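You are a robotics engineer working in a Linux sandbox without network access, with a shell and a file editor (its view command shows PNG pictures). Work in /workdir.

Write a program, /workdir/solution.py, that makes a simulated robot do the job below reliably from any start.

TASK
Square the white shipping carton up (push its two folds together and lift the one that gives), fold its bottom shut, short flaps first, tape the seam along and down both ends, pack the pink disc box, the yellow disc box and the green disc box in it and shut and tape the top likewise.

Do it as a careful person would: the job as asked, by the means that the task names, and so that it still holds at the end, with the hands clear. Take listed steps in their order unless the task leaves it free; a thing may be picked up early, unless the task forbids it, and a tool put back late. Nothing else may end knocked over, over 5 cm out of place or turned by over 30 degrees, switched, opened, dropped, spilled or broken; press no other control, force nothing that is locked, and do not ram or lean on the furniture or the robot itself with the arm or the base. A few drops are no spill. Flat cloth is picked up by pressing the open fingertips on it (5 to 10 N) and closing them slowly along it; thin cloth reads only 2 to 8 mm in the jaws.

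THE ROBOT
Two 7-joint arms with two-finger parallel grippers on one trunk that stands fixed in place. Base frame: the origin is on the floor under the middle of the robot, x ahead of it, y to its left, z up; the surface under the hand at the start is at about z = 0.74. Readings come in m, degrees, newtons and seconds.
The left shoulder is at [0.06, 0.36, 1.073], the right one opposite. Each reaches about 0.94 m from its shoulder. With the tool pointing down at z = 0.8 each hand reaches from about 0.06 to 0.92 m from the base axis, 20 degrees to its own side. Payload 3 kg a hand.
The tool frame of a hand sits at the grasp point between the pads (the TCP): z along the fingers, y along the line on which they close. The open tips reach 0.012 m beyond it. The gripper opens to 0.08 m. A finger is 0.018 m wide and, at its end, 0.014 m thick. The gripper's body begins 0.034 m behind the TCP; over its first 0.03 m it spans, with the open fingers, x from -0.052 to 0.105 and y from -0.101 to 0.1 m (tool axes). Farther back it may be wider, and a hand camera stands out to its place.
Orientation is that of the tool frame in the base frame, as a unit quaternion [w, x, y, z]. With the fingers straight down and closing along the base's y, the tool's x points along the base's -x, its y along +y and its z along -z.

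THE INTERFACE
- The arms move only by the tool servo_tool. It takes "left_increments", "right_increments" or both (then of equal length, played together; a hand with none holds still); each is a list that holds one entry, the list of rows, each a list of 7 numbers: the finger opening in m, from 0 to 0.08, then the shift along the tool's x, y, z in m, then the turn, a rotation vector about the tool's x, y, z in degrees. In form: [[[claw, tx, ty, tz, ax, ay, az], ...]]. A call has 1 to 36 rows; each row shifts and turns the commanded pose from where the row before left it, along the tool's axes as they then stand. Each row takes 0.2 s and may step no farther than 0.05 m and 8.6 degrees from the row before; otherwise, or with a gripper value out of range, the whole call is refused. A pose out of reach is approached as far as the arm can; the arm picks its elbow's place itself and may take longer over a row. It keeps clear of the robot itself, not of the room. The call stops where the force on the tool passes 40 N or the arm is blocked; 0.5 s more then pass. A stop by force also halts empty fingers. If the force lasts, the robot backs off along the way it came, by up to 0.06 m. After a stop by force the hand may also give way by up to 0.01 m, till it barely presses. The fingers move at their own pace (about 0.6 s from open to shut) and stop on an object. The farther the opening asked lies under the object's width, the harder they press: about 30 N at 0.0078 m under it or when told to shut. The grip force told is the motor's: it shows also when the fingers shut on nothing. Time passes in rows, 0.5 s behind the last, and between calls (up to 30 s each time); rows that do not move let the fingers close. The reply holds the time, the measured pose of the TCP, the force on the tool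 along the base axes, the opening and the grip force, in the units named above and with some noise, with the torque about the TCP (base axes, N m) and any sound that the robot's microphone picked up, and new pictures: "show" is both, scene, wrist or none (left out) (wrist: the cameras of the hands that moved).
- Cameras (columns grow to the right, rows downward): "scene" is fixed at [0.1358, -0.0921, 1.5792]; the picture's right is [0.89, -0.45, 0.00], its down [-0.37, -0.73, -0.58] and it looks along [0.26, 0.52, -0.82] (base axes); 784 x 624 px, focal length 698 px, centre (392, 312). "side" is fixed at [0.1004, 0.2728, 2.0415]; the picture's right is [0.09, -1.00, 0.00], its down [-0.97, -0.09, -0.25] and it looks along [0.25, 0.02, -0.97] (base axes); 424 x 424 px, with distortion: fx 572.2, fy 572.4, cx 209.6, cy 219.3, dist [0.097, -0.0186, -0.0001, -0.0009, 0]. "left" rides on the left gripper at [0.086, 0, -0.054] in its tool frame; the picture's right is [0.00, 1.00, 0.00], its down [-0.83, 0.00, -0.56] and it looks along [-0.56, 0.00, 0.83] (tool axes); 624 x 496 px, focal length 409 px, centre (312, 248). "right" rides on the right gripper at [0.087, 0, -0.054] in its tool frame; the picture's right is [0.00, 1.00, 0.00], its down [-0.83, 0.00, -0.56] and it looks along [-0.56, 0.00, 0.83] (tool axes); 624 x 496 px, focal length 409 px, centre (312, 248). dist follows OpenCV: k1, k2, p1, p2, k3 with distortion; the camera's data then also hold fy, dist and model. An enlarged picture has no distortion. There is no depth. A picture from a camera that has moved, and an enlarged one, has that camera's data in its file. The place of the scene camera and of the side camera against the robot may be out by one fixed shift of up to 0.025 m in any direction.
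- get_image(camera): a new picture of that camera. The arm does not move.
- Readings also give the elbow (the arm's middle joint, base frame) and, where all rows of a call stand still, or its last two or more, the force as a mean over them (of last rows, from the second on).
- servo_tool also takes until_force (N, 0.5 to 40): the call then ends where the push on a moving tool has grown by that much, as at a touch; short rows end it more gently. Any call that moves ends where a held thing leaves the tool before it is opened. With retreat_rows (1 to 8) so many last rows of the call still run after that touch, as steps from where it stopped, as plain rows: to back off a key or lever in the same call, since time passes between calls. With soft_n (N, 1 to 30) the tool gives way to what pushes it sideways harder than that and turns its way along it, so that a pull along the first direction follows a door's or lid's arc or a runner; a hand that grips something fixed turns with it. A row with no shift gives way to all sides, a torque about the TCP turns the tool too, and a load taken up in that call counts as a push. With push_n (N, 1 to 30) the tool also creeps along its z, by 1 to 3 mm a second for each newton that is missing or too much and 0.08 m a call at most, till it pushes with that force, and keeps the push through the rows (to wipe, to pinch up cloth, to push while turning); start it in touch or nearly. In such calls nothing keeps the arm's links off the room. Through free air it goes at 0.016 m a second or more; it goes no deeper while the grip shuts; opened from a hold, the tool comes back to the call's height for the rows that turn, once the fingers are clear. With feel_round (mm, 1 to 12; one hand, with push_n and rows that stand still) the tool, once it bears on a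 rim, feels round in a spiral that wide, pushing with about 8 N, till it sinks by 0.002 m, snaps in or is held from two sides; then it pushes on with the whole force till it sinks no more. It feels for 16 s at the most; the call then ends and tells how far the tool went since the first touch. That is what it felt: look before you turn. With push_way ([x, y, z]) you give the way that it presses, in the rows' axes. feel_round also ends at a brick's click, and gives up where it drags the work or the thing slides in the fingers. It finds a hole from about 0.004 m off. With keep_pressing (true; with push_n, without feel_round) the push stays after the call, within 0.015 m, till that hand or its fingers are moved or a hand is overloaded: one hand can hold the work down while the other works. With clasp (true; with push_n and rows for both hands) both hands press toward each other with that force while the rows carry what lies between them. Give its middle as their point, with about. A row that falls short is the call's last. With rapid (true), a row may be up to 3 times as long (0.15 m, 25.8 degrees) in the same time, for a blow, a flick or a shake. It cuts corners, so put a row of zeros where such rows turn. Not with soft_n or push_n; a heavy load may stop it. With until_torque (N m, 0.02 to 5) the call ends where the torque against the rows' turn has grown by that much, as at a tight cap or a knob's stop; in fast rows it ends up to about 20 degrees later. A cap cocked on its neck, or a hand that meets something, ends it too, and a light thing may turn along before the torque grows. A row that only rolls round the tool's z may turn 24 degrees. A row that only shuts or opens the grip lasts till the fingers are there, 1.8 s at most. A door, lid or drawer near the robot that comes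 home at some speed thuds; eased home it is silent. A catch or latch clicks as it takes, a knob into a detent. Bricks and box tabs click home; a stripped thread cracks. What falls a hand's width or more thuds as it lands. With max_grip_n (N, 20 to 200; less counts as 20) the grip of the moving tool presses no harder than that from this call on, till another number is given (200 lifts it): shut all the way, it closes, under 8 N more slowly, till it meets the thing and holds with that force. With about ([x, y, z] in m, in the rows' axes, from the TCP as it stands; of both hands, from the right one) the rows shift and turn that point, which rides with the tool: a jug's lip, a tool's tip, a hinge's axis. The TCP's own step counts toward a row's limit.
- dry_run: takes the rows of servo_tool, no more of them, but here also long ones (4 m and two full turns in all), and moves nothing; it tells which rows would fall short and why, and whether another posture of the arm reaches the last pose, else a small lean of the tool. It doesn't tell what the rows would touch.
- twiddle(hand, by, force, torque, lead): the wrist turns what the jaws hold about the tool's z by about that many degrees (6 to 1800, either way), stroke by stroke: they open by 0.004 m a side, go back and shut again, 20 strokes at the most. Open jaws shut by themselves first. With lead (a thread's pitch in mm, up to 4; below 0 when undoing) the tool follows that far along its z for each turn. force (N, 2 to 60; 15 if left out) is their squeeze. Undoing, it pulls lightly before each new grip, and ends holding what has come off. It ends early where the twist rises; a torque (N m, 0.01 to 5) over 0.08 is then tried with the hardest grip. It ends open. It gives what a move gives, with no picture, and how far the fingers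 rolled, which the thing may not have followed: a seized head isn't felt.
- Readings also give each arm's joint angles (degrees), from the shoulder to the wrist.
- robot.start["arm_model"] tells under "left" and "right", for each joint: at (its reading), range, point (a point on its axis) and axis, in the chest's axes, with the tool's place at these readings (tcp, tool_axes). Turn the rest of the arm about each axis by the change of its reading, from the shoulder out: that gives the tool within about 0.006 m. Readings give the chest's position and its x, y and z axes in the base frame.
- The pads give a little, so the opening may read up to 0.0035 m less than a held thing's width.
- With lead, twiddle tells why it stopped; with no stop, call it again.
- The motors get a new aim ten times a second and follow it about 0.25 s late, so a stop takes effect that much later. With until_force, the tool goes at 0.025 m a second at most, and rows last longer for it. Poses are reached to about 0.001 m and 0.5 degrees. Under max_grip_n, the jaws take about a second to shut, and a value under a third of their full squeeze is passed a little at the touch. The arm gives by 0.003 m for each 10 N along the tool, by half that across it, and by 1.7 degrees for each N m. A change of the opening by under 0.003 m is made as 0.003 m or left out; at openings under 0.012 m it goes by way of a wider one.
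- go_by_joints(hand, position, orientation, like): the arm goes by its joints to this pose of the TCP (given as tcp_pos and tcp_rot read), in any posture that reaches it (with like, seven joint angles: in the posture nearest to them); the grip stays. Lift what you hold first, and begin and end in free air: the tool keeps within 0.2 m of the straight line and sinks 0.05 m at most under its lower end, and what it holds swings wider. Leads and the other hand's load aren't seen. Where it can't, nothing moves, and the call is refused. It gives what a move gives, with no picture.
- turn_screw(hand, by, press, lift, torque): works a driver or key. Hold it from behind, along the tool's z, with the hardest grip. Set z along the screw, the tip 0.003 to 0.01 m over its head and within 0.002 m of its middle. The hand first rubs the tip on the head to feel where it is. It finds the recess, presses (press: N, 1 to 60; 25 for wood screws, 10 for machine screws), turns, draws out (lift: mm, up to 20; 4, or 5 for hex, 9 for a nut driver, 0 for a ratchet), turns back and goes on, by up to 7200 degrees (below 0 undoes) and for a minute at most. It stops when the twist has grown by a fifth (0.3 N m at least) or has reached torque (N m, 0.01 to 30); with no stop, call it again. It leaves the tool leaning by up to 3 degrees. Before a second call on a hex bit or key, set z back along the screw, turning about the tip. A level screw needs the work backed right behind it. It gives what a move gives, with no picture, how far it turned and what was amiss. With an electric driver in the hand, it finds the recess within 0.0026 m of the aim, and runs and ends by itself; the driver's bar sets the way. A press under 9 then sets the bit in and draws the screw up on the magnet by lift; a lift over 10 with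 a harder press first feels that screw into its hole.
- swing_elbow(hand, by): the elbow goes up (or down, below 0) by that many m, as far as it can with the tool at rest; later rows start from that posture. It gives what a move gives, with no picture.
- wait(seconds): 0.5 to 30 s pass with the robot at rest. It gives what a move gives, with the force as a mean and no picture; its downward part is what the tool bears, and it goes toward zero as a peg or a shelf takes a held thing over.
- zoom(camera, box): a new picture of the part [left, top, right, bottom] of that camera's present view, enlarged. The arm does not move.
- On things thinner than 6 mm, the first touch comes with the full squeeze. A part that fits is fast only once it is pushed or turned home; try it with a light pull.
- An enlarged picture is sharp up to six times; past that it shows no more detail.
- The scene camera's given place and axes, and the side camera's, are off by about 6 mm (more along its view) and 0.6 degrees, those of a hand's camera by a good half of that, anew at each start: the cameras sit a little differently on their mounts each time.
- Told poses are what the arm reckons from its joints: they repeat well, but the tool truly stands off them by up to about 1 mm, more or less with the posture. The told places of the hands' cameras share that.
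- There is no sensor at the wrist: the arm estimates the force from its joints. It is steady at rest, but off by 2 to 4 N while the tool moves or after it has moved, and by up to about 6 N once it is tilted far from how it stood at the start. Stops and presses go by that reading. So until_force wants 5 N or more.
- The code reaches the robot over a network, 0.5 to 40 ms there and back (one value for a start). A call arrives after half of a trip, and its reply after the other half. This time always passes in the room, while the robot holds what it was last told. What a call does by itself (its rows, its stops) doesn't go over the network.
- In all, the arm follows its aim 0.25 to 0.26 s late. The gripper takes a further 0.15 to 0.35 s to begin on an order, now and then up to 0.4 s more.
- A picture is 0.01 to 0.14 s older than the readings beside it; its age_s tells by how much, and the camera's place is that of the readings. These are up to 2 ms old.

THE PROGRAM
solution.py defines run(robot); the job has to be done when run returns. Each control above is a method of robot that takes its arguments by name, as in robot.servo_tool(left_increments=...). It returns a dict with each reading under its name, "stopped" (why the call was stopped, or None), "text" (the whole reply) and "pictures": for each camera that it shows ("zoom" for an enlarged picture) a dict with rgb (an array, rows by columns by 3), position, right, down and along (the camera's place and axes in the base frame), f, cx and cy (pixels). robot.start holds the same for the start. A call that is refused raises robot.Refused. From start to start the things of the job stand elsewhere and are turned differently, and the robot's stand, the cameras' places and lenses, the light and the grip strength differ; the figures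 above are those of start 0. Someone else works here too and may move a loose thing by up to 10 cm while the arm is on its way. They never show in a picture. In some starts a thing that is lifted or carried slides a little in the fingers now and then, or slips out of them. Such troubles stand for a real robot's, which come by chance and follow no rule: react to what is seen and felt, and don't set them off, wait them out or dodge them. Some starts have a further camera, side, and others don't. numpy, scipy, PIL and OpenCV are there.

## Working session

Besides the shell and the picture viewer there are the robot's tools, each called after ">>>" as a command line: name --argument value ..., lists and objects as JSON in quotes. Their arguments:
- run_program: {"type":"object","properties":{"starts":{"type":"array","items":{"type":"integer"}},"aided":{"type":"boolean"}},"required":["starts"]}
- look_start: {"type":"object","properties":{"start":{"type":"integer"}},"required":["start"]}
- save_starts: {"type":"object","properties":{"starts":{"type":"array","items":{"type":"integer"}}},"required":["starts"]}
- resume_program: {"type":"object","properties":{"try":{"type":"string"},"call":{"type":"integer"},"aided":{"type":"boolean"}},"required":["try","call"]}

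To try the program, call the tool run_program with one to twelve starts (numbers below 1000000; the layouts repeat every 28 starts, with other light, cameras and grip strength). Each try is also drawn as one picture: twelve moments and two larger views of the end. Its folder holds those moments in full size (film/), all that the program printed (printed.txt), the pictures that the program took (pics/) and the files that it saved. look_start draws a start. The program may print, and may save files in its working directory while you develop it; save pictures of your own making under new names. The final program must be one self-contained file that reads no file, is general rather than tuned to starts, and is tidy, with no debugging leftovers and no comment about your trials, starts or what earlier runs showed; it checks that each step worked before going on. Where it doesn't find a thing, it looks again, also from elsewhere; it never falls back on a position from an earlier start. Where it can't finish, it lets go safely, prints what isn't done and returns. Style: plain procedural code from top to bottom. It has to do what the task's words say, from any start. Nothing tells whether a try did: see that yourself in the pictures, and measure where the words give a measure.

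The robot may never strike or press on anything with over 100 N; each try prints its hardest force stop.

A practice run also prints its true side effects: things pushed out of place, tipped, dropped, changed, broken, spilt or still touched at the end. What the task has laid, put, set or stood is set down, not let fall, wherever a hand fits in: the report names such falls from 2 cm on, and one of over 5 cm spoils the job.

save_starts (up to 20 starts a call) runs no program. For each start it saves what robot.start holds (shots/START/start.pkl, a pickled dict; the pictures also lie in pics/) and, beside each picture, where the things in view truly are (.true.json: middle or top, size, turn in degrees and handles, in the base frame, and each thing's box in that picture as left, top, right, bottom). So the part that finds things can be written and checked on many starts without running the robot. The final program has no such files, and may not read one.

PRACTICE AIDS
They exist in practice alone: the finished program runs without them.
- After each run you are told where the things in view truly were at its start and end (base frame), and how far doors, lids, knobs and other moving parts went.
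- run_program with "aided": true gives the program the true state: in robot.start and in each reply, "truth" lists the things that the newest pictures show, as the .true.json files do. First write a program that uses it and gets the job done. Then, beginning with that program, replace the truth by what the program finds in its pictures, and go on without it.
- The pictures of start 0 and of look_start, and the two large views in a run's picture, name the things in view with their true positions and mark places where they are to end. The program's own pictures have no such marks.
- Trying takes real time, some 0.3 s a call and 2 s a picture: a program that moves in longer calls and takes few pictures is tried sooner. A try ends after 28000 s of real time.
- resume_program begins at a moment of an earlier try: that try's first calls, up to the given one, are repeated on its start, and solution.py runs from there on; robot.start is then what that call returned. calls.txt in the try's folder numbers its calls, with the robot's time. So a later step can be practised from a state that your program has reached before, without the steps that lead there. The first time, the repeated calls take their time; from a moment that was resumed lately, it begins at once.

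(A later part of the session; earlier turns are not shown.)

```bash
cd /workdir; ls; wc -l src/*.py; ls runs/130_start146 runs/130_start146/film | head -80; tail -60 runs/130_start146/log.txt
```

```text
__pycache__
b.sh
bx.sh
ed.py
fin.sh
geo.py
gv.py
kin.py
lay.py
lint.py
mk.sh
mkcache.py
mont.py
off.py
old
ortho.py
pics
rep.sh
runs
shots
show.sh
sim.py
solution.py
src
start0
t1.py
t10.py
t11.py
t12.py
t13.py
t14.py
t15.py
t16.py
t17.py
t18.py
t19.py
t2.py
t20.py
t21.py
t22.py
t23.py
t24.py
t25.py
t26.py
t27.py
t28.py
t29.py
t3.py
t30.py
t31.py
t32.py
t33.py
t34.py
t35.py
t36.py
t37.py
t38.py
t39.py
t4.py
t40.py
t41.py
t42.py
t43.py
t44.py
t5.py
t50.py
t51.py
t52.py
t53.py
t54.py
t6.py
t7.py
t8.py
t9.py
v
vis.py
     1 src/_r.py
   508 src/core.py
   114 src/dev.py
   132 src/find.py
     6 src/head.py
   631 src/job.py
   240 src/paths.py
   359 src/room.py
   363 src/see.py
    31 src/truth.py
    19 src/x1.py
    13 src/x2.py
  2417 total
runs/130_start146:
calls.txt
film
film.png
g01.pkl
g02.pkl
g03.pkl
g04.pkl
g05.pkl
g06.pkl
g07.pkl
g08.pkl
g09.pkl
g10.pkl
g11.pkl
g12.pkl
g13.pkl
g14.pkl
g15.pkl
g16.pkl
g17.pkl
g18.pkl
g19.pkl
g20.pkl
g21.pkl
g22.pkl
g23.pkl
g24.pkl
g25.pkl
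g26.pkl
g27.pkl
g28.pkl
g29.pkl
g30.pkl
g31.pkl
g32.pkl
g33.pkl
g34.pkl
g35.pkl
g36.pkl
g37.pkl
g38.pkl
g39.pkl
g40.pkl
g41.pkl
g42.pkl
g43.pkl
g44.pkl
log.txt
pics
printed.txt
s01_snag.pkl
s01_snag.png
s02_snag.pkl
s02_snag.png
s03_snag.pkl
s03_snag.png
s04_snag.pkl
s04_snag.png
s05_snag.pkl
s05_snag.png
s06_snag.pkl
s06_snag.png
solution.py
state00.pkl
state01.pkl
state02.pkl
state03.pkl
state04.pkl
state05.pkl
state06.pkl

runs/130_start146/film:
00_0s.png
01_44s.png
02_65s.png
03_95s.png
04_121s.png
05_181s.png
06_232s.png
  see stanslee 522,134,6,0,86,80,52,52 q0.61 
     truth 
     tape [0.0, 0.0]
SNAG It has not worked to tape the bottom.
  see tapegunonitsroll 730,111,172 q0.36 
  see tapegun 848,113,115 q0.33 
  see falltapegun 739,134,78 q0.39 
  see falltapegun 774,235,224 q0.46 
SNAG Trouble while trying to tape the bottom: the tape gun is not found.
   <snag>
[snag] t=419.9 | L p=323,413,1282 e=-1,0,0 F=0,-1,0 q=4,-54,-12,132,0,96,-59 | R p=505,-163,1096 e=1,-1,0 F=-1,1,0 q=-9,-10,31,123,8,71,18
  see stanslee 522,134,6,0,88,80,52,52 q0.62 
     truth 
     tape [0.0, 0.0]
SNAG It has not worked to tape the bottom.
  see tapegunonitsroll 731,112,172 q0.36 
  see tapegun 856,168,201 q0.31 
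  see tapegunonitsroll 880,176,156 q0.47 
  see falltapegun 774,233,224 q0.47 
SNAG Trouble while trying to tape the bottom: the tape gun is not found.
   <snag>
[snag] t=452.8 | L p=324,414,1282 e=0,1,0 F=0,1,-1 q=-4,-52,-8,132,3,95,-64 | R p=505,-162,1095 e=0,1,0 F=-1,1,0 q=-12,-10,33,123,8,71,18
  see stanslee 522,134,6,0,88,80,52,52 q0.63 
     truth 
     tape [0.0, 0.0]
SNAG It has not worked to tape the bottom.
  see tapegun 956,158,20 q0.29 
  see tapegun 862,143,161 q0.33 
  see tapegun 824,84,78 q0.32 
  see falltapegun 789,252,217 q0.40 
SNAG Trouble while trying to tape the bottom: the tape gun is not found.
   <snag>
[snag] t=485.7 | L p=324,412,1283 e=0,-1,1 F=1,0,0 q=-13,-52,-4,132,8,96,-69 | R p=504,-162,1095 e=0,0,0 F=-1,1,0 q=-11,-10,33,123,8,71,18
  see stanslee 522,134,6,0,88,81,52,52 q0.63 
     truth 
     tape [0.0, 0.0]
SNAG It has not worked to tape the bottom.
  see tapegunonitsroll 811,-19,205 q0.40 
  see tapegun 838,188,235 q0.30 
  see tapegun 861,127,174 q0.34 
  see falltapegun 801,249,211 q0.45 
SNAG Trouble while trying to tape the bottom: the tape gun is not found.
   <snag>
[snag] t=520.3 | L p=323,413,1283 e=-1,0,1 F=1,0,1 q=-23,-51,2,131,12,98,-75 | R p=505,-162,1096 e=0,0,1 F=0,1,-1 q=-13,-10,34,123,8,71,18
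  see stanslee 522,134,6,0,89,81,52,51 q0.62 
     truth 
     tape [0.0, 0.0]
SNAG It has not worked to tape the bottom.
  see tapegunonitsroll 733,113,172 q0.35 
  see tapegun 841,112,100 q0.27 
  see tapegun 848,151,214 q0.34 
  see falltapegun 725,238,250 q0.44 
SNAG Trouble while trying to tape the bottom: the tape gun is not found.
   <snag>
[snag] t=554.5 | L p=324,413,1281 e=0,0,-1 F=3,1,0 q=-34,-52,7,132,17,99,-82 | R p=504,-162,1095 e=0,0,0 F=0,0,0 q=-14,-10,35,123,8,71,17
  see stanslee 522,134,6,0,88,80,52,51 q0.61 
     truth 
     tape [0.0, 0.0]
SNAG It has not worked to tape the bottom.
FAILED tape the bottom
```

```bash
cd /workdir; cat src/head.py src/core.py
```

```text
"""Squares a flat carton up, folds and tapes its bottom, packs three disc boxes, and folds and tapes its top.

Things are found by fitting their shapes to the edges in the pictures of the hands' cameras. The pose of a thing is its x, y and
turn on the table; that of a hand is its place, axes and opening. STEPS, at the end, lists the job with a check for each step.
S holds what is known so far: the hands' commanded poses, the last reply, and under 'at' the pose of each thing.
"""
import itertools
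import re

import cv2
import numpy as np
from scipy.spatial import cKDTree
from scipy.spatial.transform import Rotation

X, Y, Z = np.eye(3)
HANDS = ('left', 'right')
SIDE = {'left': 1, 'right': -1}
TABLE, TALLEST = 0.74, 1.01
TIP = np.array([0, 0, 0.012])
EYE = np.array([0.0865, 0, -0.054])
S = {}


class Snag(Exception):
    """A step did not work out."""


# ---------------------------------------------------------------- geometry

def sin(degrees):
    return np.sin(np.radians(degrees))


def cos(degrees):
    return np.cos(np.radians(degrees))


def unit(v):
    return np.array(v, float) / np.linalg.norm(v)


def rot(axis, degrees):
    return Rotation.from_rotvec(unit(axis) * np.radians(degrees)).as_matrix()


def heading(degrees):
    return np.array([cos(degrees), sin(degrees), 0])


def azimuth(v):
    return np.degrees(np.arctan2(v[1], v[0]))


def wrap(degrees, period=360):
    return (degrees + period / 2) % period - period / 2


def turn_between(R0, R1):
    return Rotation.from_matrix(R0.T @ R1).as_rotvec(degrees=True)


def frame(z, x):
    """Axes with this z, and x as near to the given one as can be."""
    z = unit(z)
    x = unit(x - z * (x @ z))
    return np.column_stack([x, np.cross(z, x), z])


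def leaning(way, degrees):
    """The direction that leans from straight down toward a level way."""
    return way * sin(degrees) - Z * cos(degrees)


def tip_at(point, R, opening, tip=TIP):
    """The hand pose that puts a point of the fingers (tool axes) at a place."""
    return point - R @ np.array(tip), R, opening


def moved(pose, by):
    return (pose[0] + by,) + tuple(pose[1:])


def raised(pose, by):
    return moved(pose, by * Z)


def backed(pose, by):
    return moved(pose, -by * pose[1][:, 2])


def between(start, path, step, turn):
    """The poses at even steps from start through each pose of the path, as a list per leg."""
    legs = []
    for end in path:
        by = turn_between(start[1], end[1])
        count = int(np.ceil(max(np.linalg.norm(end[0] - start[0]) / step, np.linalg.norm(by) / turn, 1e-6) - 1e-9))
        legs.append((start, end, by, max(count, 1)))
        start = end
    return legs


def along(leg, share):
    start, end, by, _ = leg
    return start[0] + (end[0] - start[0]) * share, start[1] @ Rotation.from_rotvec(by * share, degrees=True).as_matrix()


# ---------------------------------------------------------------- moving the hands

def measured(hand):
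    w, x, y, z = S['reply'][hand + '_tcp_rot']
    return np.array(S['reply'][hand + '_tcp_pos']), Rotation.from_quat([x, y, z, w]).as_matrix()


def force(hand):
    return np.array(S['reply'][hand + '_ft_force'])


def jaws(hand):
    return S['reply'][hand + '_gripper_width']


def joints(hand):
    return np.array(S['reply'][hand + '_joint angles'], float)


def take_reply(reply):
    S['reply'] = reply
    for line in re.findall(r'heard: (.*)', reply['text']):
        S['heard'] += re.findall(r'[a-z]+', line)
    return reply


def sync(hand):
    S[hand] = measured(hand) + (S[hand][2],)


def keep_off_wall():
    """Raises the left elbow if the servo has let it swing out toward the room's wall."""
    for _ in range(3):
        balls = arm_balls('left', joints('left')[None])[0]
        shoulder, elbow, wrist = balls[1:3].mean(0), balls[5:7].mean(0), balls[WRIST - 1]
        outward = unit(np.cross(Z, wrist - shoulder))
        if wall_gaps(balls)[LINKS:WRIST].min() > 0.022 or (elbow - shoulder) @ outward < 0.02:
            return
        print('SNAG elbow', I(joints('left')))  # dev
        take_reply(S['robot'].swing_elbow(hand='left', by=0.012))


def servo(left=None, right=None, step=0.04, turn=8, hold=0, **options):
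    """Leads the hands through their poses (place, axes, opening), leg by leg together. Tells why it stopped."""
    paths = {h: p if isinstance(p, list) else [p] for h, p in zip(HANDS, (left, right)) if p is not None}
    count = max(len(p) for p in paths.values())
    legs = {h: between(S[h], p + p[-1:] * (count - len(p)), step, turn) for h, p in paths.items()}
    poses = {h: [S[h]] for h in paths}
    for k in range(count):
        rows = max(legs[h][k][3] for h in paths)
        for h in paths:
            poses[h] += [along(legs[h][k], (i + 1) / rows) + (legs[h][k][1][2],) for i in range(rows)]
    for h in paths:
        poses[h] += poses[h][-1:] * hold
    for first in range(0, len(poses[h]) - 1, 36):
        rows = {}
        for h in paths:
            part = poses[h][first:first + 37]
            rows[h + '_increments'] = [[[float(v) for v in (b[2], *(a[1].T @ (b[0] - a[0])), *turn_between(a[1], b[1]))]
                                        for a, b in zip(part, part[1:])]]
            S[h] = part[-1]
        reply = take_reply(S['robot'].servo_tool(**rows, **options))
        trace(paths, rows)  # dev
        if reply['stopped'] or 'commanded pose' in reply['text']:
            for h in paths:
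                sync(h)
        if 'left' in paths:
            keep_off_wall()
        if reply['stopped']:
            return reply['stopped']
    return None


def work(left=None, right=None, **options):
    """A move that may touch things, and must get to its end."""
    stopped = servo(left, right, **options)
    if stopped:
        raise Snag('a move was stopped: ' + stopped)


def move(left=None, right=None, **options):
    """A move through free air; what it misses its end by is made good."""
    work(left, right, **options)
    for hand, path in zip(HANDS, (left, right)):
        for attempt in range(3):
            aim, (place, axes) = S[hand], measured(hand)
            if path is None or np.linalg.norm(aim[0] - place) < 0.002 and np.linalg.norm(turn_between(aim[1], axes)) < 0.8:
                break
            if attempt == 2:
                if np.linalg.norm(aim[0] - place) > 0.01:
                    sync(hand)
                    raise Snag('the %s hand does not reach its place' % hand)
            else:
                sync(hand)
                work(**{hand: aim}, step=0.02, turn=4, hold=1)


def led(lead, other):
    """The paths of the lead hand, which is the one nearer to the work, and of the other hand, in the order left, right."""
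    return (lead, other)[::SIDE[S['lead']]]


def shifted(hand, by):
    return moved(S[hand], by)


def set_jaws(hand, opening, squeeze=200):
    work(**{hand: S[hand][:2] + (opening,)}, hold=3, max_grip_n=squeeze)
    return jaws(hand)


def pause(seconds):
    take_reply(S['robot'].wait(seconds=seconds))


# ---------------------------------------------------------------- choosing the arms' postures

# Balls that cover an arm: its shoulder, then its links, its wrist and its hand from these numbers on.
BALL_RADII = np.array([75, 75, 75, 75, 75, 65, 65, 65, 65, 50, 50, 50, 60, 55, 55, 55, 38, 38, 38, 28, 20]) / 1000
LINKS, WRIST, HAND = 3, 13, 16
TOOL_BALLS = np.array([[0, 0, -.245], [0, 0, -.2], [0, 0, -.15], [0, -.068, -.07], [0, 0, -.07], [0, .068, -.07],
                       [.093, 0, -.068], [0, 0, -.005]])


def arm_chain(hand, Q):
    """Tool places, tool axes, joint points and joint axes for a batch of joint readings."""
    model = S['arms'][hand]
    R, t, points, axes = np.tile(np.eye(3), (len(Q), 1, 1)), np.tile(S['chest'], (len(Q), 1)), [], []
    for i in range(7):
        axis, point = unit(model['axis'][i]), np.array(model['point'][i])
        points.append(R @ point + t)
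        axes.append(R @ axis)
        Ri = Rotation.from_rotvec((Q[:, i:i + 1] - model['at'][i]) * axis, degrees=True).as_matrix()
        t, R = t + np.einsum('nij,nj->ni', R, point - Ri @ point), R @ Ri
    return R @ np.array(model['tcp']) + t, R @ np.array(model['tool_axes']).T, np.stack(points, 1), np.stack(axes, 1)


def arm_balls(hand, Q):
    p, R, points, axes = arm_chain(hand, Q)
    shoulder, upper, elbow, wrist = (points[:, i] for i in (1, 2, 3, 4))
    balls = [shoulder - 0.12 * Z, shoulder + 0.06 * axes[:, 1], shoulder - 0.06 * axes[:, 1]]
    balls += [(shoulder + upper) / 2, upper, elbow + 0.05 * axes[:, 3], elbow - 0.05 * axes[:, 3]]
    forearm = SIDE[hand] * axes[:, 4]
    balls += [wrist + back * forearm for back in (0.3, 0.2)]
    balls += [wrist + back * forearm - 0.085 * axes[:, 5] for back in (0.13, 0.06, 0)] + [wrist]
    return np.concatenate([np.stack(balls, 1), p[:, None] + TOOL_BALLS @ R.transpose(0, 2, 1)], 1)


def arm_solve(hand, Q, place, axes, rounds):
    """Moves each posture to the pose by the least joint motion, as the servo does."""
    for left in range(rounds, -1, -1):
        p, R, points, joint_axes = arm_chain(hand, Q)
        miss = np.hstack([place - p, 0.3 * Rotation.from_matrix(axes @ R.transpose(0, 2, 1)).as_rotvec()])
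        if not left:
            return Q, np.linalg.norm(miss, axis=1)
        J = np.concatenate([np.cross(joint_axes, p[:, None] - points), 0.3 * joint_axes], 2)
        dq = (J @ np.linalg.solve(J.transpose(0, 2, 1) @ J + 1e-4 * np.eye(6), miss[..., None]))[..., 0]
        Q = Q + np.degrees(dq / np.maximum(1, np.abs(dq).max(1, keepdims=True) / 0.4))


def shortfall(gap, wanted):
    return np.clip(1 - gap / wanted, 0, None) ** 2


def wall_gaps(balls):
    normal, distance = S['wall']
    return distance - balls @ normal - BALL_RADII


def posture_cost(hand, Q, other, paired=False):
    """Grows near the joints' ends, the room's wall, the things on the table and the other arm's balls.
    Hands that work as a pair may come near each other."""
    low, high = np.array(S['arms'][hand]['range']).T
    low[3] = 30
    margin = np.minimum(Q - low, high - Q)
    cost = shortfall(margin, 25).sum(1) + 11 * (margin.min(1) < 2) + 9 * (margin.min(1) < 0) + 0.5 * (Q[:, 2] / 90) ** 2
    balls = arm_balls(hand, Q)
    to_wall = wall_gaps(balls)
    cost += 6 * shortfall(to_wall[:, LINKS:WRIST].min(1) - 0.004, 0.046) + shortfall(to_wall[:, WRIST:].min(1), 0.03)
    cluttered = (hand == 'left') | (to_wall > S['lane']) & ((balls - S['corner']) @ S['inward'] > -BALL_RADII)
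    cost += 3 * shortfall((balls[..., 2] - BALL_RADII - TABLE - 0.09 * cluttered)[:, LINKS:HAND].min(1), 0.04)
    cost += 6 * shortfall(room(balls[:, LINKS:WRIST], S['at'].keys() & {'leaflet', 'standing carton'}) - 0.055, 0.03)
    cost += 0.3 * shortfall(balls[:, 5:7, 2].mean(1) - 1.0, 0.3)
    gaps = np.linalg.norm(balls[:, :, None] - other, axis=3) - BALL_RADII[:, None] - BALL_RADII
    gaps[..., HAND:, HAND:] += 1 if paired else -0.015
    gaps[..., WRIST - 1, :LINKS] -= 0.075
    gap = gaps.min((1, 2))
    touches = np.sum([gap < 0.004, to_wall[:, LINKS:WRIST].min(1) < 0.01, to_wall[:, WRIST:].min(1) < 0.002], 0)
    return cost + 4 * shortfall(gap, 0.06) + 20 * touches


def follow(hand, Q, path, other):
    """The worst cost of each posture as the servo leads it along the path, and the postures at the path's poses.
    The other arm's balls are given for each pose if the hands work as a pair, or once if it stands still."""
    paired, other = len(other) > 1, np.broadcast_to(other, (len(path),) + other.shape[1:])
    worst, track = posture_cost(hand, Q, other[0], paired), [Q]
    for k, leg in enumerate(between(path[0], path[1:], 0.04, 10)):
        for i in range(leg[3]):
            share, before = (i + 1) / leg[3], Q
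            Q, miss = arm_solve(hand, Q, *along(leg, share), 3)
            jump = np.clip(np.abs(Q - before).max(1) / 22 - 1, 0, None)
            cost = posture_cost(hand, Q, other[k] * (1 - share) + other[k + 1] * share, paired)
            worst = np.maximum(worst, cost + 1000 * miss * (miss > 0.001) + 3 * jump)
        track.append(Q)
    return worst, np.stack(track, 1)


def postures(hand, pose):
    """A spread of the postures that reach a pose."""
    low, high = np.array(S['arms'][hand]['range']).T
    spread = (-60, -30, 0, 30, 60)
    Q = np.array([joints(hand)] + [[a, 25, b, 120, c, 55, 0] for a in spread for b in spread for c in (-110, -40, 40, 110)])
    twist = Rotation.from_matrix(arm_chain(hand, Q)[1].transpose(0, 2, 1) @ pose[1]).as_quat()
    Q[:, 6] -= SIDE[hand] * np.degrees(2 * np.arctan2(twist[:, 2], twist[:, 3]))
    Q, miss = arm_solve(hand, Q, pose[0], pose[1], 20)
    Q = wrap(Q - (low + high) / 2) + (low + high) / 2
    Q = Q[(miss < 0.001) & (Q > low).all(1) & (Q < high).all(1)]
    return Q[np.unique(np.round(Q / 8), axis=0, return_index=True)[1]]


def to_shoulder(hand, places):
    return (S['chest'] + S['arms'][hand]['point'][0] - places) * (1, 1, 0)


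def other_arm(hand):
    other = HANDS[hand == 'left']
    return arm_balls(other, joints(other)[None])


def other_shoulder(hand):
    return other_arm(hand) + 9 * (np.arange(len(BALL_RADII)) >= LINKS)[:, None]


def plan(hand, path, standing, working=None):
    """The ways to get to the path's first pose, the best first: (rank, postures along the path, whether by the joints).
    The other arm's balls are given as it stands meanwhile, and as it then works along the path, if it does.
    A posture ranks worse if the path would go badly from one just beside it."""
    now, Q = joints(hand)[None], postures(hand, path[0])
    at_rest = posture_cost(hand, now, standing[0])[0]
    way, track = follow(hand, now, [S[hand], path[0]], standing)
    start, ways = measured(hand)[0], np.zeros(len(Q))
    for share in np.linspace(0.1, 0.9, 7) if len(Q) else ():
        midway = now + (Q - now) * share
        place = arm_chain(hand, midway)[0]
        stray = np.linalg.norm(place - start - (path[0][0] - start) * share, axis=1)
        sunk = min(start[2], path[0][0][2]) - place[:, 2]
        ways = np.maximum(ways, posture_cost(hand, midway, standing[0]) + 2 * (stray > 0.18) + 2 * (sunk > 0.045))
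    effort = np.append(0.25 + 0.07 * (np.abs(Q - now)[:, :6].sum(1) / 90) ** 2, 0)
    other = standing if working is None else working
    cost, tracks = follow(hand, np.vstack([Q, track[:, -1]]), path, other)
    rank = cost + effort + 0.7 * np.clip(np.append(ways, way) - np.maximum(cost, at_rest), 0, None)
    best = np.argsort(rank)[:12]
    nudged = arm_solve(hand, np.vstack([tracks[best, 0] + (0, 0, by, 0, 0, 0, 0) for by in (-9, 9)]), *path[0][:2], 4)[0]
    rank[best] += 0.1 * np.clip(follow(hand, nudged, path, other)[0].reshape(2, -1).max(0) - cost[best], 0, 30)
    return [(rank[k], tracks[k], k < len(Q)) for k in best[np.argsort(rank[best])] if rank[k] < 15]


def clear_height(axes):
    """How high the tool must be, turned this way, for the whole hand to pass over all that stands on the table."""
    return TALLEST + 0.07 - ((TOOL_BALLS @ axes.T)[:, 2] - BALL_RADII[-len(TOOL_BALLS):]).min()


def above(hand, pose):
    """The pose at that height; drawn toward the shoulder if the arm does not stretch so far up there."""
    pose = raised(pose, max(0, clear_height(pose[1]) - pose[0][2]))
    back = to_shoulder(hand, pose[0])
    for by in np.arange(0, 0.09, 0.02) if np.linalg.norm(back) > 0.68 else ():
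        if len(postures(hand, moved(pose, (by - 0.012) * unit(back)))):
            return moved(pose, by * unit(back))
    return pose


def rise(*hands):
    low = {h: above(h, S[h]) for h in hands if clear_height(S[h][1]) > S[h][0][2] + 0.005}
    if low:
        work(**low)


def travel(hand, pose, ways):
    """Takes the first of these ways that the robot will go. Gives the postures planned from there on."""
    x, y, z, w = Rotation.from_matrix(pose[1]).as_quat()
    for _, track, by_joints in ways[:6]:
        if by_joints:
            try:
                reply = take_reply(S['robot'].go_by_joints(hand=hand, position=pose[0].tolist(), like=track[0].tolist(),
                                                           orientation=[float(v) for v in (w, x, y, z)]))
            except S['robot'].Refused:
                continue
            sync(hand)
            if reply['stopped']:
                raise Snag('a move was stopped: ' + reply['stopped'])
        move(**{hand: pose})
        trace_plan(hand, _, by_joints, track)  # dev
        return track
    raise Snag('the %s arm has no posture for the next move' % hand)


def apart(right, left, distance=0.32):
    """The right hand's pose, taken so far to its side that both hands can turn freely."""
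    ahead, aside, _ = (left[0] - right[0]) @ rot(Z, S['work'][2])
    by = np.sqrt(distance ** 2 - ahead ** 2) - aside if abs(ahead) < distance else 0
    return moved(right, -max(by, 0) * heading(S['work'][2] + 90))


def reach_both(*choices, dislike=0):
    """Takes both hands over the first poses of two paths that are gone in step, in postures that suit the whole paths.
    Of several such pairs, each disliked by so much more than the one before, it takes the easiest, and tells which."""
    rise(*HANDS)
    found = []
    for ahead, distance in ((0, 0.32), (0.1, 0.32), (0, 0.22)):
        for k, (left, right) in enumerate(choices):
            left, right = [above('left', left[0])] * 2 + left, [above('right', right[0])] + right
            right.insert(0, apart(moved(right[0], ahead * heading(S['work'][2])), left[0], distance))
            alone = [arm_balls('right', track) for _, track, _ in plan('right', right, other_shoulder('right'))[:1]]
            for rank, track, _ in [way for beside in alone + [None] * len(alone)
                                   for way in plan('left', left, other_shoulder('left'), beside)[:2]]:
                ways = plan('right', right, other_arm('right'), arm_balls('left', track))
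                found += [(rank + ways[0][0] + (distance < 0.3) + dislike * k, k, left, right, ways)] if ways else []
        if found and min(entry[0] for entry in found) < 4.5:
            break
    if not found:
        raise Snag('the arms have no postures for the next move')
    _, best, left, right, ways = min(found, key=lambda entry: entry[0])
    track = travel('right', right[0], ways)
    travel('left', left[0], plan('left', left, other_arm('left'), arm_balls('right', track)))
    move(right=right[1])
    return best


def looking(target, way, slope, distance):
    """The hand pose whose camera sees the target along a level way, so many degrees downward."""
    axes = frame(leaning(way, 56 - slope), -way)
    return target - distance * leaning(way, 90 - slope) - axes @ EYE, axes, 0.08


def reach(hand, *paths, way_made=False):
    """Takes the hand over the first pose of a path, in a posture that suits the whole path; if need be by a detour, or after
    the other hand has made way. Of several paths it takes the first that is easy, or else the easiest, and tells which."""
    rise(hand)
    found = []
    for detour in (0 * Z, -0.12 * S['wall'][0], 0.1 * S['inward']):
        for k, path in enumerate(paths):
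            top = above(hand, path[0])
            over = [moved(top, detour), top]
            ways = plan(hand, over + path, other_arm(hand))
            found += [(ways[0][0] + 0.2 * k + 0.3 * detour.any(), k, over, ways)] if ways else []
            if ways and found[-1][0] < 1.5:
                break
        if found and min(entry[0] - 0.2 * entry[1] for entry in found) < 2.5:
            break
    if not found and not way_made:
        print('   shift: way made for', hand)  # dev
        make_way(hand, paths[0])
        return reach(hand, *paths, way_made=True)
    if not found:
        raise Snag('the %s arm has no posture for the next move' % hand)
    _, best, over, ways = min(found, key=lambda entry: entry[0])
    travel(hand, over[0], ways)
    if (over[0][0] != over[1][0]).any():
        move(**{hand: over[1]})
    return best


def hand_balls(poses):
    return np.vstack([place + TOOL_BALLS @ axes.T for place, axes, _ in poses])


def park(*hands, clear_of=()):
    """Each hand goes to its own side, from where it looks at the work; farther back if the other hand is to take some poses."""
    rise(*hands)
    if 'right' in hands and np.linalg.norm(apart(S['right'], S['left'])[0] - S['right'][0]) > 0:
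        work(right=apart(S['right'], S['left']))
    x, y, yaw = S['work']
    outlooks = (55, 52, 0.48), (40, 49, 0.5), (70, 55, 0.48), (85, 62, 0.48), (25, 42, 0.52), (15, 35, 0.6)
    for hand in sorted(hands, reverse=True):
        views = [looking(np.array([x, y, TABLE + 0.14]), heading(yaw - aside * SIDE[hand]), slope - 50 * more, distance + more)
                 for more in ((0.14, 0.07, 0) if clear_of else (0,)) for aside, slope, distance in outlooks]
        if clear_of:
            views.sort(key=lambda view: -min(cKDTree(hand_balls(clear_of)).query(hand_balls([view]))[0].min(), 0.19))
        reach(hand, *([view] for view in views), way_made=bool(clear_of))


def make_way(hand, path):
    park(HANDS[hand == 'left'], clear_of=[above(hand, path[0])] + path)


def strain(hand, path):
    """The least that a path asks of an arm, if the other arm is out of the way."""
    path = [above(hand, path[0])] + path
    Q = postures(hand, path[0])
    return follow(hand, Q, path, other_shoulder(hand))[0].min() if len(Q) else np.inf


def reach_either(options):
    """Of several (hand, path), takes a hand over the start of one that is easy for it. Gives that one."""
    loads = [strain(hand, path) + 0.1 * k for k, (hand, path) in enumerate(options)]
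    hand = options[np.argmin(loads)][0]
    paths = [options[k][1] for k in np.argsort(loads) if options[k][0] == hand]
    make_way(hand, paths[0])
    return hand, paths[reach(hand, *paths, way_made=True)]


def begin(robot):
    S.update(robot=robot, arms=robot.start['arm_model'], chest=np.array(robot.start['chest position']),
             heard=[], wall=(Y, 9.0), lane=0, casts={}, mounts=np.zeros((2, 6)), at={}, held={})
    take_reply(robot.start)
    for hand in HANDS:
        S[hand] = measured(hand) + (min(jaws(hand), 0.08),)
```

```bash
cd /workdir; cat src/see.py
```

```text
# ---------------------------------------------------------------- pictures

WOOD = np.array([0.14, 0.23])
# Each paint: the middle of its log(red / green) and log(green / blue), and how far they stray.
PAINTS = {'wood': (0.14, 0.23, 0.06, 0.09), 'white': (-0.01, -0.02, 0.07, 0.08), 'pink': (0.27, 0.01, 0.09, 0.09),
          'yellow': (0.11, 0.5, 0.08, 0.12), 'green': (-0.26, 0.2, 0.11, 0.08), 'orange': (0.38, 0.64, 0.13, 0.22),
          'red': (0.85, 0.05, 0.35, 0.16)}


def prepare(camera, picture):
    """A view: the camera's data, and the picture as two hues and a lightness.
    A camera's colour cast is the one under which its first picture shows the most white together with the most wood."""
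    logs = np.log(cv2.GaussianBlur(picture['rgb'].astype(np.float32), (0, 0), 0.7) + 8)
    tone = np.dstack([logs[..., 0] - logs[..., 1], logs[..., 1] - logs[..., 2], logs.mean(2) - np.percentile(logs.mean(2), 70)])
    if camera not in S['casts']:
        hues, bins = tone[tone[..., 2] > -0.4][:, :2], np.linspace(-0.255, 0.255, 52)
        white, wood = (cv2.GaussianBlur(np.histogram2d(*(hues - paint).T, bins)[0], (0, 0), 2) for paint in (0, WOOD))
        S['casts'][camera] = np.array(np.unravel_index((wood * np.sqrt(white)).argmax(), wood.shape)) * 0.01 - 0.25
    tone[..., :2] -= S['casts'][camera]
    if camera in HANDS:
        tone[378:] = np.nan
    told = np.array(picture['position']), np.column_stack([picture[k] for k in ('right', 'down', 'along')])
    return mounted(dict(camera=camera, told=told, f=picture['f'], centre=np.array([picture['cx'], picture['cy']]) - 0.5,
                        tone=tone), S['mounts'])


def mounted(view, mounts):
    """The view as it truly stands, given how far each hand's camera is shifted and turned on its mount."""
    mount = mounts[HANDS.index(view['camera'])] if view['camera'] in HANDS else np.zeros(6)
    origin, axes = view['told']
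    return dict(view, origin=origin + axes @ mount[:3], axes=axes @ Rotation.from_rotvec(mount[3:], degrees=True).as_matrix())


def project(view, points):
    seen = (points - view['origin']) @ view['axes']
    return view['centre'] + view['f'] * seen[..., :2] / np.maximum(seen[..., 2:], 1e-3)


def lookup(image, pixels):
    """The image's values at the pixels, nan outside it."""
    flat = pixels.reshape(-1, 2).astype(np.float32)
    padded = np.pad(flat, ((0, -len(flat) % 1024), (0, 0))).reshape(-1, 1024, 2)
    values = cv2.remap(image, padded, None, cv2.INTER_LINEAR, borderValue=(np.nan,) * 3)
    return values.reshape(padded.size // 2, -1)[:len(flat)].reshape(pixels.shape[:-1] + image.shape[2:])


def likeness(tone, paint):
    a, b, da, db = PAINTS[paint]
    return 1 / (1 + (((tone[..., 0] - a) / da) ** 2 + ((tone[..., 1] - b) / db) ** 2) ** 2)


def find_table(views):
    """The table's near corner at the wall and its direction, from the larger patches of wood in view. None if there are few."""
    x, y = np.meshgrid(np.arange(0.1, 1.15, 0.005), np.arange(-0.8, 0.8, 0.005), indexing='ij')
    cells = np.dstack([x, y, np.full_like(x, TABLE)])
    tones = [lookup(view['tone'], project(view, cells)) for view in views]
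    wood = np.any([(likeness(tone, 'wood') > 0.4) & (tone[..., 2] > -0.8) for tone in tones], 0)
    wood = cv2.morphologyEx(np.uint8(wood), cv2.MORPH_OPEN, np.ones((9, 9)))
    patches = cv2.connectedComponents(cv2.dilate(wood, np.ones((15, 15))))[1] * wood
    cells = cells[np.bincount(patches.ravel())[patches] * wood > 900]
    if len(cells) < 2000:
        return None
    found = []
    for yaw in np.arange(-60, 60.1, 0.5):
        ahead, left = cells @ heading(yaw), cells @ heading(yaw + 90)
        near, far_left = np.percentile(ahead, 0.3), np.percentile(left, 99.7)
        snug = np.exp((near - ahead) / 0.03).sum() + np.exp((left - far_left) / 0.03).sum()
        corner = near * heading(yaw) + far_left * heading(yaw + 90)
        found.append((snug * (near > 0 and far_left > S['left'][0] @ heading(yaw + 90)), *corner[:2], yaw))
    return np.array(max(found)[1:])


# ---------------------------------------------------------------- shapes: painted flat faces, in a thing's own axes

LENGTH, WIDTH, DEPTH, FLAP = 0.1015, 0.0715, 0.1, 0.07
BOX, LYING_BOX = np.array([0.038, 0.016, 0.038]), np.array([0.038, 0.038, 0.016])
HUB, MIRROR = np.array([0.0375, 0.0095, 0.0525]), np.array([1, -1, 1])
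PLATE = np.array([(0.143, -0.047, 0), (0.138, -0.056, 0), (-0.043, -0.031, 0), (-0.039, 0.023, 0), (0.064, 0.023, 0)])
ON_EDGE = {'tape gun on its roller': 0.0456 * heading(83), 'tape gun on its roll': 0.049 * heading(-68)}
COLOURS = ('pink', 'yellow', 'green')
BOXES = {form + colour: half for colour in COLOURS for form, half in (('', BOX), ('fallen ', LYING_BOX))}


def panel(paint, middle, a, b):
    return paint, middle + np.array([a + b, b - a, -a - b, a - b])


def block(paint, middle, half):
    x, y, z = np.diag(half)
    return [panel(paint, middle + c, a, b) for c, a, b in ((z, x, y), (x, y, z), (-x, y, z), (y, x, z), (-y, x, z))]


def disc(paint, middle, radius):
    return paint, middle + radius * np.array([heading(a) for a in range(0, 360, 20)])


def box_shape(name):
    return lambda: block(name.split()[-1], BOXES[name][2] * Z, BOXES[name])


def gun_shape():
    """The handle, the tape roll and its hub. The gun's x points from the handle to the roller."""
    return block('red', np.array([-0.087, -0.018, 0.0285]), (0.065, 0.0095, 0.016)) + [
        disc('orange', HUB, 0.0545), disc('red', HUB + 0.001 * Z, 0.037)]


def fallen_gun_shape():
    """The gun on its other face, with its grey side plate on top."""
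    return block('red', np.array([-0.097, 0.018, 0.021]), (0.055, 0.0095, 0.016)) + [
        ('white', PLATE * MIRROR + 0.058 * Z), disc('orange', HUB * MIRROR, 0.0545), disc('red', HUB * MIRROR + 0.001 * Z, 0.037)]


def on_edge(points, name, tilt=90):
    """Points of the gun as it is tilted up from its plate, to stand on the end of its handle and on its roller or its roll."""
    foot = -ON_EDGE[name]
    return foot + (points - foot) @ rot(np.cross(Z, foot), tilt).T


def edgewise_gun_shape(name):
    faces = gun_shape() + [disc('orange', HUB - 0.047 * Z, 0.0545), ('wood', PLATE)]
    return lambda: [(paint, on_edge(corners, name)) for paint, corners in faces]


def leaflet_shape():
    up = 0.1485 * (cos(63) * X + sin(63) * Z)
    return [panel('white', up, up, 0.21 * Y)]


def table_shape():
    """The table's top, from its near corner at the wall."""
    return [panel('wood', np.array([0.75, -0.75, 0]), 0.75 * X, 0.75 * Y)]


def flat_shape():
    """The flat carton's upper layer: the short wall on the left, the long one on the right, and their flaps."""
    return [panel('white', np.array([x, y, z]), deep * X, (half - 0.003 * (x != 0)) * Y)
            for y, z, half in ((0.1003, 0.0086, 0.07), (-0.07, 0.0115, 0.1003))
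            for x, deep in ((-0.085, 0.035), (0, 0.05), (0.085, 0.035))]


def carton_shape(lying, shut):
    """The opened carton, standing or lying with its mouth toward -x, its other end shut or not.
    Its pose goes on with its skew and with how far the mouth's flaps are folded in: the short ones, then the long ones."""
    def shape(skew, *angles):
        if lying:
            mouth, long, wide = -X, rot(X, -skew) @ Z, Y
            rim = LENGTH * long[2] * Z + DEPTH / 2 * mouth
        else:
            mouth, long, wide = Z, X, heading(90 - skew)
            rim = (DEPTH + (0.001 if shut else FLAP)) * Z
        faces = [panel('white', rim - DEPTH * mouth, LENGTH * long, WIDTH * wide)] * shut
        walls = [(k * LENGTH * long, WIDTH * wide, 0.0035) for k in (1, -1)]
        walls += [(k * WIDTH * wide, LENGTH * long, 0) for k in (1, -1)]
        for (out, side, drop), angle in zip(walls, angles):
            inward, narrow = -unit(out - unit(side) * (out @ unit(side))), side - 0.0042 * unit(side)
            flap = FLAP / 2 * (cos(angle) * mouth + sin(angle) * inward)
            faces += [panel('white', rim + out - (DEPTH + drop) / 2 * mouth, (DEPTH - drop) / 2 * mouth, side),
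                      panel('white', rim + out - drop * mouth + flap, flap, narrow)]
            faces += [panel('white', rim + out - (DEPTH + FLAP / 2) * mouth, FLAP / 2 * mouth, narrow)] * (not shut)
        return faces
    return shape


def placed(points, pose):
    """Points of a thing in the base frame; its pose is x, y and its turn."""
    return points @ rot(Z, pose[2]).T + (pose[0], pose[1], TABLE)


def faces_at(shape, pose):
    return [(paint, placed(corners, pose)) for paint, corners in shape(*pose[3:])]


def hidden(view, points, faces):
    rays, covered = points - view['origin'], np.zeros(len(points), bool)
    for _, corners in faces:
        sides = np.roll(corners, -1, 0) - corners
        normal = np.cross(sides[0], sides[1])
        share = (corners[0] - view['origin']) @ normal / (rays @ normal + 1e-15)
        inward = np.cross(normal, sides)
        covered |= (share < 0.999) & ((view['origin'] + share[:, None] * rays) @ inward.T > (corners * inward).sum(1)).all(1)
    return covered


# ---------------------------------------------------------------- fitting shapes to views

def edge_marks(faces):
    """Marks along all edges: the two corners that each lies between, how far along, and its face."""
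    marks, first = [], 0
    for k, (_, corners) in enumerate(faces):
        for i, side in enumerate(np.roll(corners, -1, 0) - corners):
            count = int(np.ceil(np.linalg.norm(side) / 0.009))
            marks += [(first + i, first + (i + 1) % len(corners), (j + 0.5) / count, k) for j in range(count)]
        first += len(corners)
    return [np.array(column) for column in zip(*marks)]


def mark_points(faces, marks):
    corners = np.vstack([corners for _, corners in faces])
    sides = corners[marks[1]] - corners[marks[0]]
    return corners[marks[0]] + marks[2][:, None] * sides, sides


def match_edges(view, faces, marks, span):
    """For the marks in view: their numbers, their outward normals, the best edge within so many pixels, and how clear it is."""
    points, sides = mark_points(faces, marks)
    inner = np.array([corners.mean(0) for _, corners in faces])[marks[3]] - points
    inner = points + 0.003 * inner / np.linalg.norm(inner, axis=1, keepdims=True)
    pixels = project(view, points)
    tangents = project(view, points + 0.01 * sides) - pixels
    tangents /= np.linalg.norm(tangents, axis=1, keepdims=True) + 1e-9
    normals = tangents[:, ::-1] * (1, -1)
    normals *= np.where(((pixels - project(view, inner)) * normals).sum(1, keepdims=True) < 0, -1, 1)
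    steps = np.arange(-span - 4, span + 3)
    lines = pixels[:, None] + steps[:, None] * normals[:, None]
    tone = np.mean([lookup(view['tone'], lines + k * tangents[:, None]) for k in (-1.5, 0, 1.5)], 0)
    seen = np.flatnonzero(~np.isnan(tone).any((1, 2)) & ~hidden(view, inner, faces))
    tone = tone[seen]
    slope = np.linalg.norm((tone[:, 4:] - tone[:, 2:-2]) * (1.3, 1.3, 1), axis=2)
    before, here, after = slope[:, :-2], slope[:, 1:-1], slope[:, 2:]
    paints = np.array([paint for paint, _ in faces])[marks[3][seen]]
    painted = np.zeros(here.shape)
    for paint in set(paints):
        painted[paints == paint] = likeness(tone[paints == paint, 1:2 * span + 2], paint)
    clear = here ** 2 / (here ** 2 + 0.08 ** 2) * (0.2 + 0.8 * painted) * (here >= before) * (here >= after)
    best = (np.arange(len(seen)), (clear * np.exp(-(steps[4:-2] / (span + 1)) ** 2)).argmax(1))
    shift = best[1] - span + np.clip((after - before)[best] / (2 * (2 * here - before - after)[best] + 1e-6), -0.5, 0.5)
    return seen, normals[seen], pixels[seen] + shift[:, None] * normals[seen], clear[best]


def agreement(views, shape, pose, span=2):
    """A score for how well the shape's edges in view lie on edges, and the share of them that do."""
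    faces = faces_at(shape, pose)
    clear = np.concatenate([match_edges(view, faces, edge_marks(faces), span)[3] for view in views])
    return (clear - 0.35).sum(), clear.sum() / max(len(clear), 30)


def pull_onto_edges(state, spread, prior, sights, spans):
    """Changes the state till shapes' edges lie on those in the views. sights(state) lists views, each with a shape's faces.
    The state is taken to be within the spread of the prior, or of where it stands if there is none."""
    marks = [edge_marks(faces) for _, faces in sights(state)]
    for span in spans:
        matches = [match_edges(view, faces, mark, span) for (view, faces), mark in zip(sights(state), marks)]
        weights = np.concatenate([match[3] for match in matches]) / 8

        def misses(at):
            return np.concatenate([((project(view, mark_points(faces, mark)[0][seen]) - pixels) * normals).sum(1)
                                   for (view, faces), mark, (seen, normals, pixels, _) in zip(sights(at), marks, matches)])

        miss, change, strayed = misses(state), np.zeros(len(state)), np.nan_to_num((state - prior) / spread)
        J = np.column_stack([(misses(state + step / 50) - miss) * 50 for step in np.diag(spread)])
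        for width in (span, span * 0.7, span * 0.5, span * 0.4):
            weighted = J.T * weights / (1 + ((miss + J @ change) / width) ** 2) ** 2
            change = -np.linalg.solve(weighted @ J + np.eye(len(state)), weighted @ miss + strayed)
        state = state + change * spread
    return state


def refine(views, shape, pose, spans=(14, 9, 6, 4, 3)):
    spread = np.array([0.02, 0.02, 10, 2, 4, 4, 4, 4][:len(pose)])
    return pull_onto_edges(np.array(pose, float), spread, np.r_[[np.nan] * 3, pose[3:]],
                           lambda at: [(view, faces) for faces in [faces_at(shape, at)] for view in views], spans)


def calibrate(views, things):
    """Finds the mounts of the hands' cameras under which all views agree on the things, each a shape and its pose."""
    def sights(state):
        shapes = [faces_at(shape, pose) for (shape, _), pose in zip(things, state[12:].reshape(-1, 3))]
        return [(view, faces) for view in [mounted(view, state[:12].reshape(2, 6)) for view in views] for faces in shapes]

    state = np.concatenate([*S['mounts'], *(pose for _, pose in things)])
    spread = np.array(([0.002] * 3 + [0.22] * 3) * 2 + [0.02, 0.02, 10] * len(things))
    state = pull_onto_edges(state, spread, np.r_[np.zeros(12), state[12:] * np.nan], sights, (10, 8, 6, 4, 3, 3))
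    S['mounts'] = state[:12].reshape(2, 6)
    return state[12:].reshape(-1, 3)


def spots_on(faces):
    return [(paint, corners.mean(0) + share * (corner - corners.mean(0)))
            for paint, corners in faces for corner in corners[::len(corners) // 4] for share in (0.45, 0.85)]


def search(views, spots, places, turns, count=5):
    """The places and turns, well apart, at which a thing's spots (paint, point) show their paints best."""
    scores = np.zeros((len(turns), len(places)))
    for view, paint in [(view, paint) for view in views for paint in {paint for paint, _ in spots}]:
        shows = cv2.GaussianBlur(likeness(view['tone'], paint) * (view['tone'][..., 2] > -1.5), (0, 0), 1.5) - 0.3
        points = np.array([point for name, point in spots if name == paint])
        for k, turn in enumerate(turns):
            scores[k] += np.nansum(lookup(shows, project(view, places[:, None] + points @ rot(Z, turn).T)), 1)
    poses = []
    for _ in range(count):
        k, i = np.unravel_index(scores.argmax(), scores.shape)
        poses.append([*places[i, :2], turns[k]])
        scores[np.ix_(np.abs(wrap(turns - turns[k])) < 25, np.linalg.norm(places - places[i], axis=1) < 0.035)] = -np.inf
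    return poses


def best_fit(views, shape, poses):
    """The best of the poses once refined, after nudges that get it off any wrong edges."""
    def best(tries):
        return max((refine(views, shape, at) for at in tries), key=lambda at: agreement(views, shape, at))

    pose = best(poses)
    nudges = [np.r_[0.014 * heading(pose[2] + a)[:2], 0] for a in (0, 90, 180, 270)] + [(0, 0, a) for a in (-9, 0, 9)]
    return best([np.r_[pose[:3] + nudge, pose[3:]] for nudge in nudges])


def fit_flaps(views, shape, pose, flaps):
    """Tries each of these flaps at all its angles."""
    for k in flaps:
        tries = [np.r_[pose[:k], angle, pose[k + 1:]] for angle in np.r_[pose[k], -80:91:6]]
        pose = max(tries, key=lambda at: agreement(views, shape, at, 3)[0] - 3 * (at[k] != pose[k]))
    return refine(views, shape, pose, (6, 4, 3))


def table_places(step, near=0.0, far=0.62):
    a, b = np.meshgrid(np.arange(near, far, step), np.arange(0, 1.0, step))
    return S['corner'] + a.reshape(-1, 1) * S['inward'] - b.reshape(-1, 1) * np.cross(Z, S['inward'])


def wood_at(xs, ys):
    return [('wood', np.array([x, y, 0])) for x in xs for y in ys]


def edgewise_gun_spots(name):
    handle = [('red', np.array([x, -0.018, z])) for x in np.linspace(-0.14, -0.05, 4) for z in (0.02, 0.037)]
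    tread = [('orange', HUB - z * Z + 0.05 * heading(azimuth(ON_EDGE[name]) + a))
             for z in (0.008, 0.04) for a in range(-75, 76, 30)]
    return [(paint, on_edge(point, name)) for paint, point in handle + tread]


SHAPES = {name: box_shape(name) for name in BOXES} | {name: edgewise_gun_shape(name) for name in ON_EDGE}
SHAPES.update({'tape gun': gun_shape, 'fallen tape gun': fallen_gun_shape, 'leaflet': leaflet_shape, 'flat carton': flat_shape,
               'lying sleeve': carton_shape(True, False), 'standing sleeve': carton_shape(False, False),
               'lying carton': carton_shape(True, True), 'standing carton': carton_shape(False, True)})
THINGS = COLOURS + ('tape gun', 'leaflet', 'flat carton')
SPOTS = {name: spots_on(SHAPES[name]()) for name in BOXES}
SPOTS['leaflet'] = [('white', np.array([z / 2, y, z])) for z in (0.015, 0.06) for y in np.linspace(-0.19, 0.19, 7)] \
    + wood_at([-0.02], np.linspace(-0.2, 0.2, 7)) + wood_at([0.01], [-0.235, 0.235])
SPOTS['flat carton'] = spots_on(flat_shape()) + 2 * wood_at([-0.14, 0.14], [-0.15, -0.05, 0.05, 0.15]) \
    + 2 * wood_at([-0.1, 0, 0.1], [-0.19, 0.19])
SPOTS['tape gun'] = spots_on(gun_shape()[::6]) + [('orange', HUB + 0.046 * heading(a)) for a in range(0, 360, 45)]
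SPOTS['fallen tape gun'] = spots_on(fallen_gun_shape()[:6:5]) \
    + [('orange', HUB * MIRROR + 0.046 * heading(a)) for a in range(-140, -30, 20)]
SPOTS.update({name: edgewise_gun_spots(name) for name in ON_EDGE})


def spot(name, guess, views):
    """The pose at which the views show a thing best, its score and the share of its edges that they show there.
    The opened carton, being as white as the leaflet, is only looked for near the guess."""
    shape, places, turns = SHAPES[name], table_places(0.013), np.arange(0, 180 if name in BOXES else 360, 10)
    if name == 'leaflet':
        places, turns = table_places(0.013, 0.3, 0.65), azimuth(S['inward']) + np.arange(-30, 31, 5)
    if name in SPOTS:
        poses = search(views, SPOTS[name], places, turns, 6)
    else:
        places = places[(np.linalg.norm(places[:, :2] - guess[:2], axis=1) < 0.14) & (room(places[:, None], ['leaflet']) > 0.07)]
        poses = search(views, spots_on(shape(*guess[3:])), places, guess[2] + np.arange(-40, 41, 10), 6)
        poses = [np.r_[pose, guess[3:]] for pose in poses]
    pose = best_fit(views, shape, poses + [guess] * (guess is not None))
    return (pose,) + agreement(views, shape, pose)
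```

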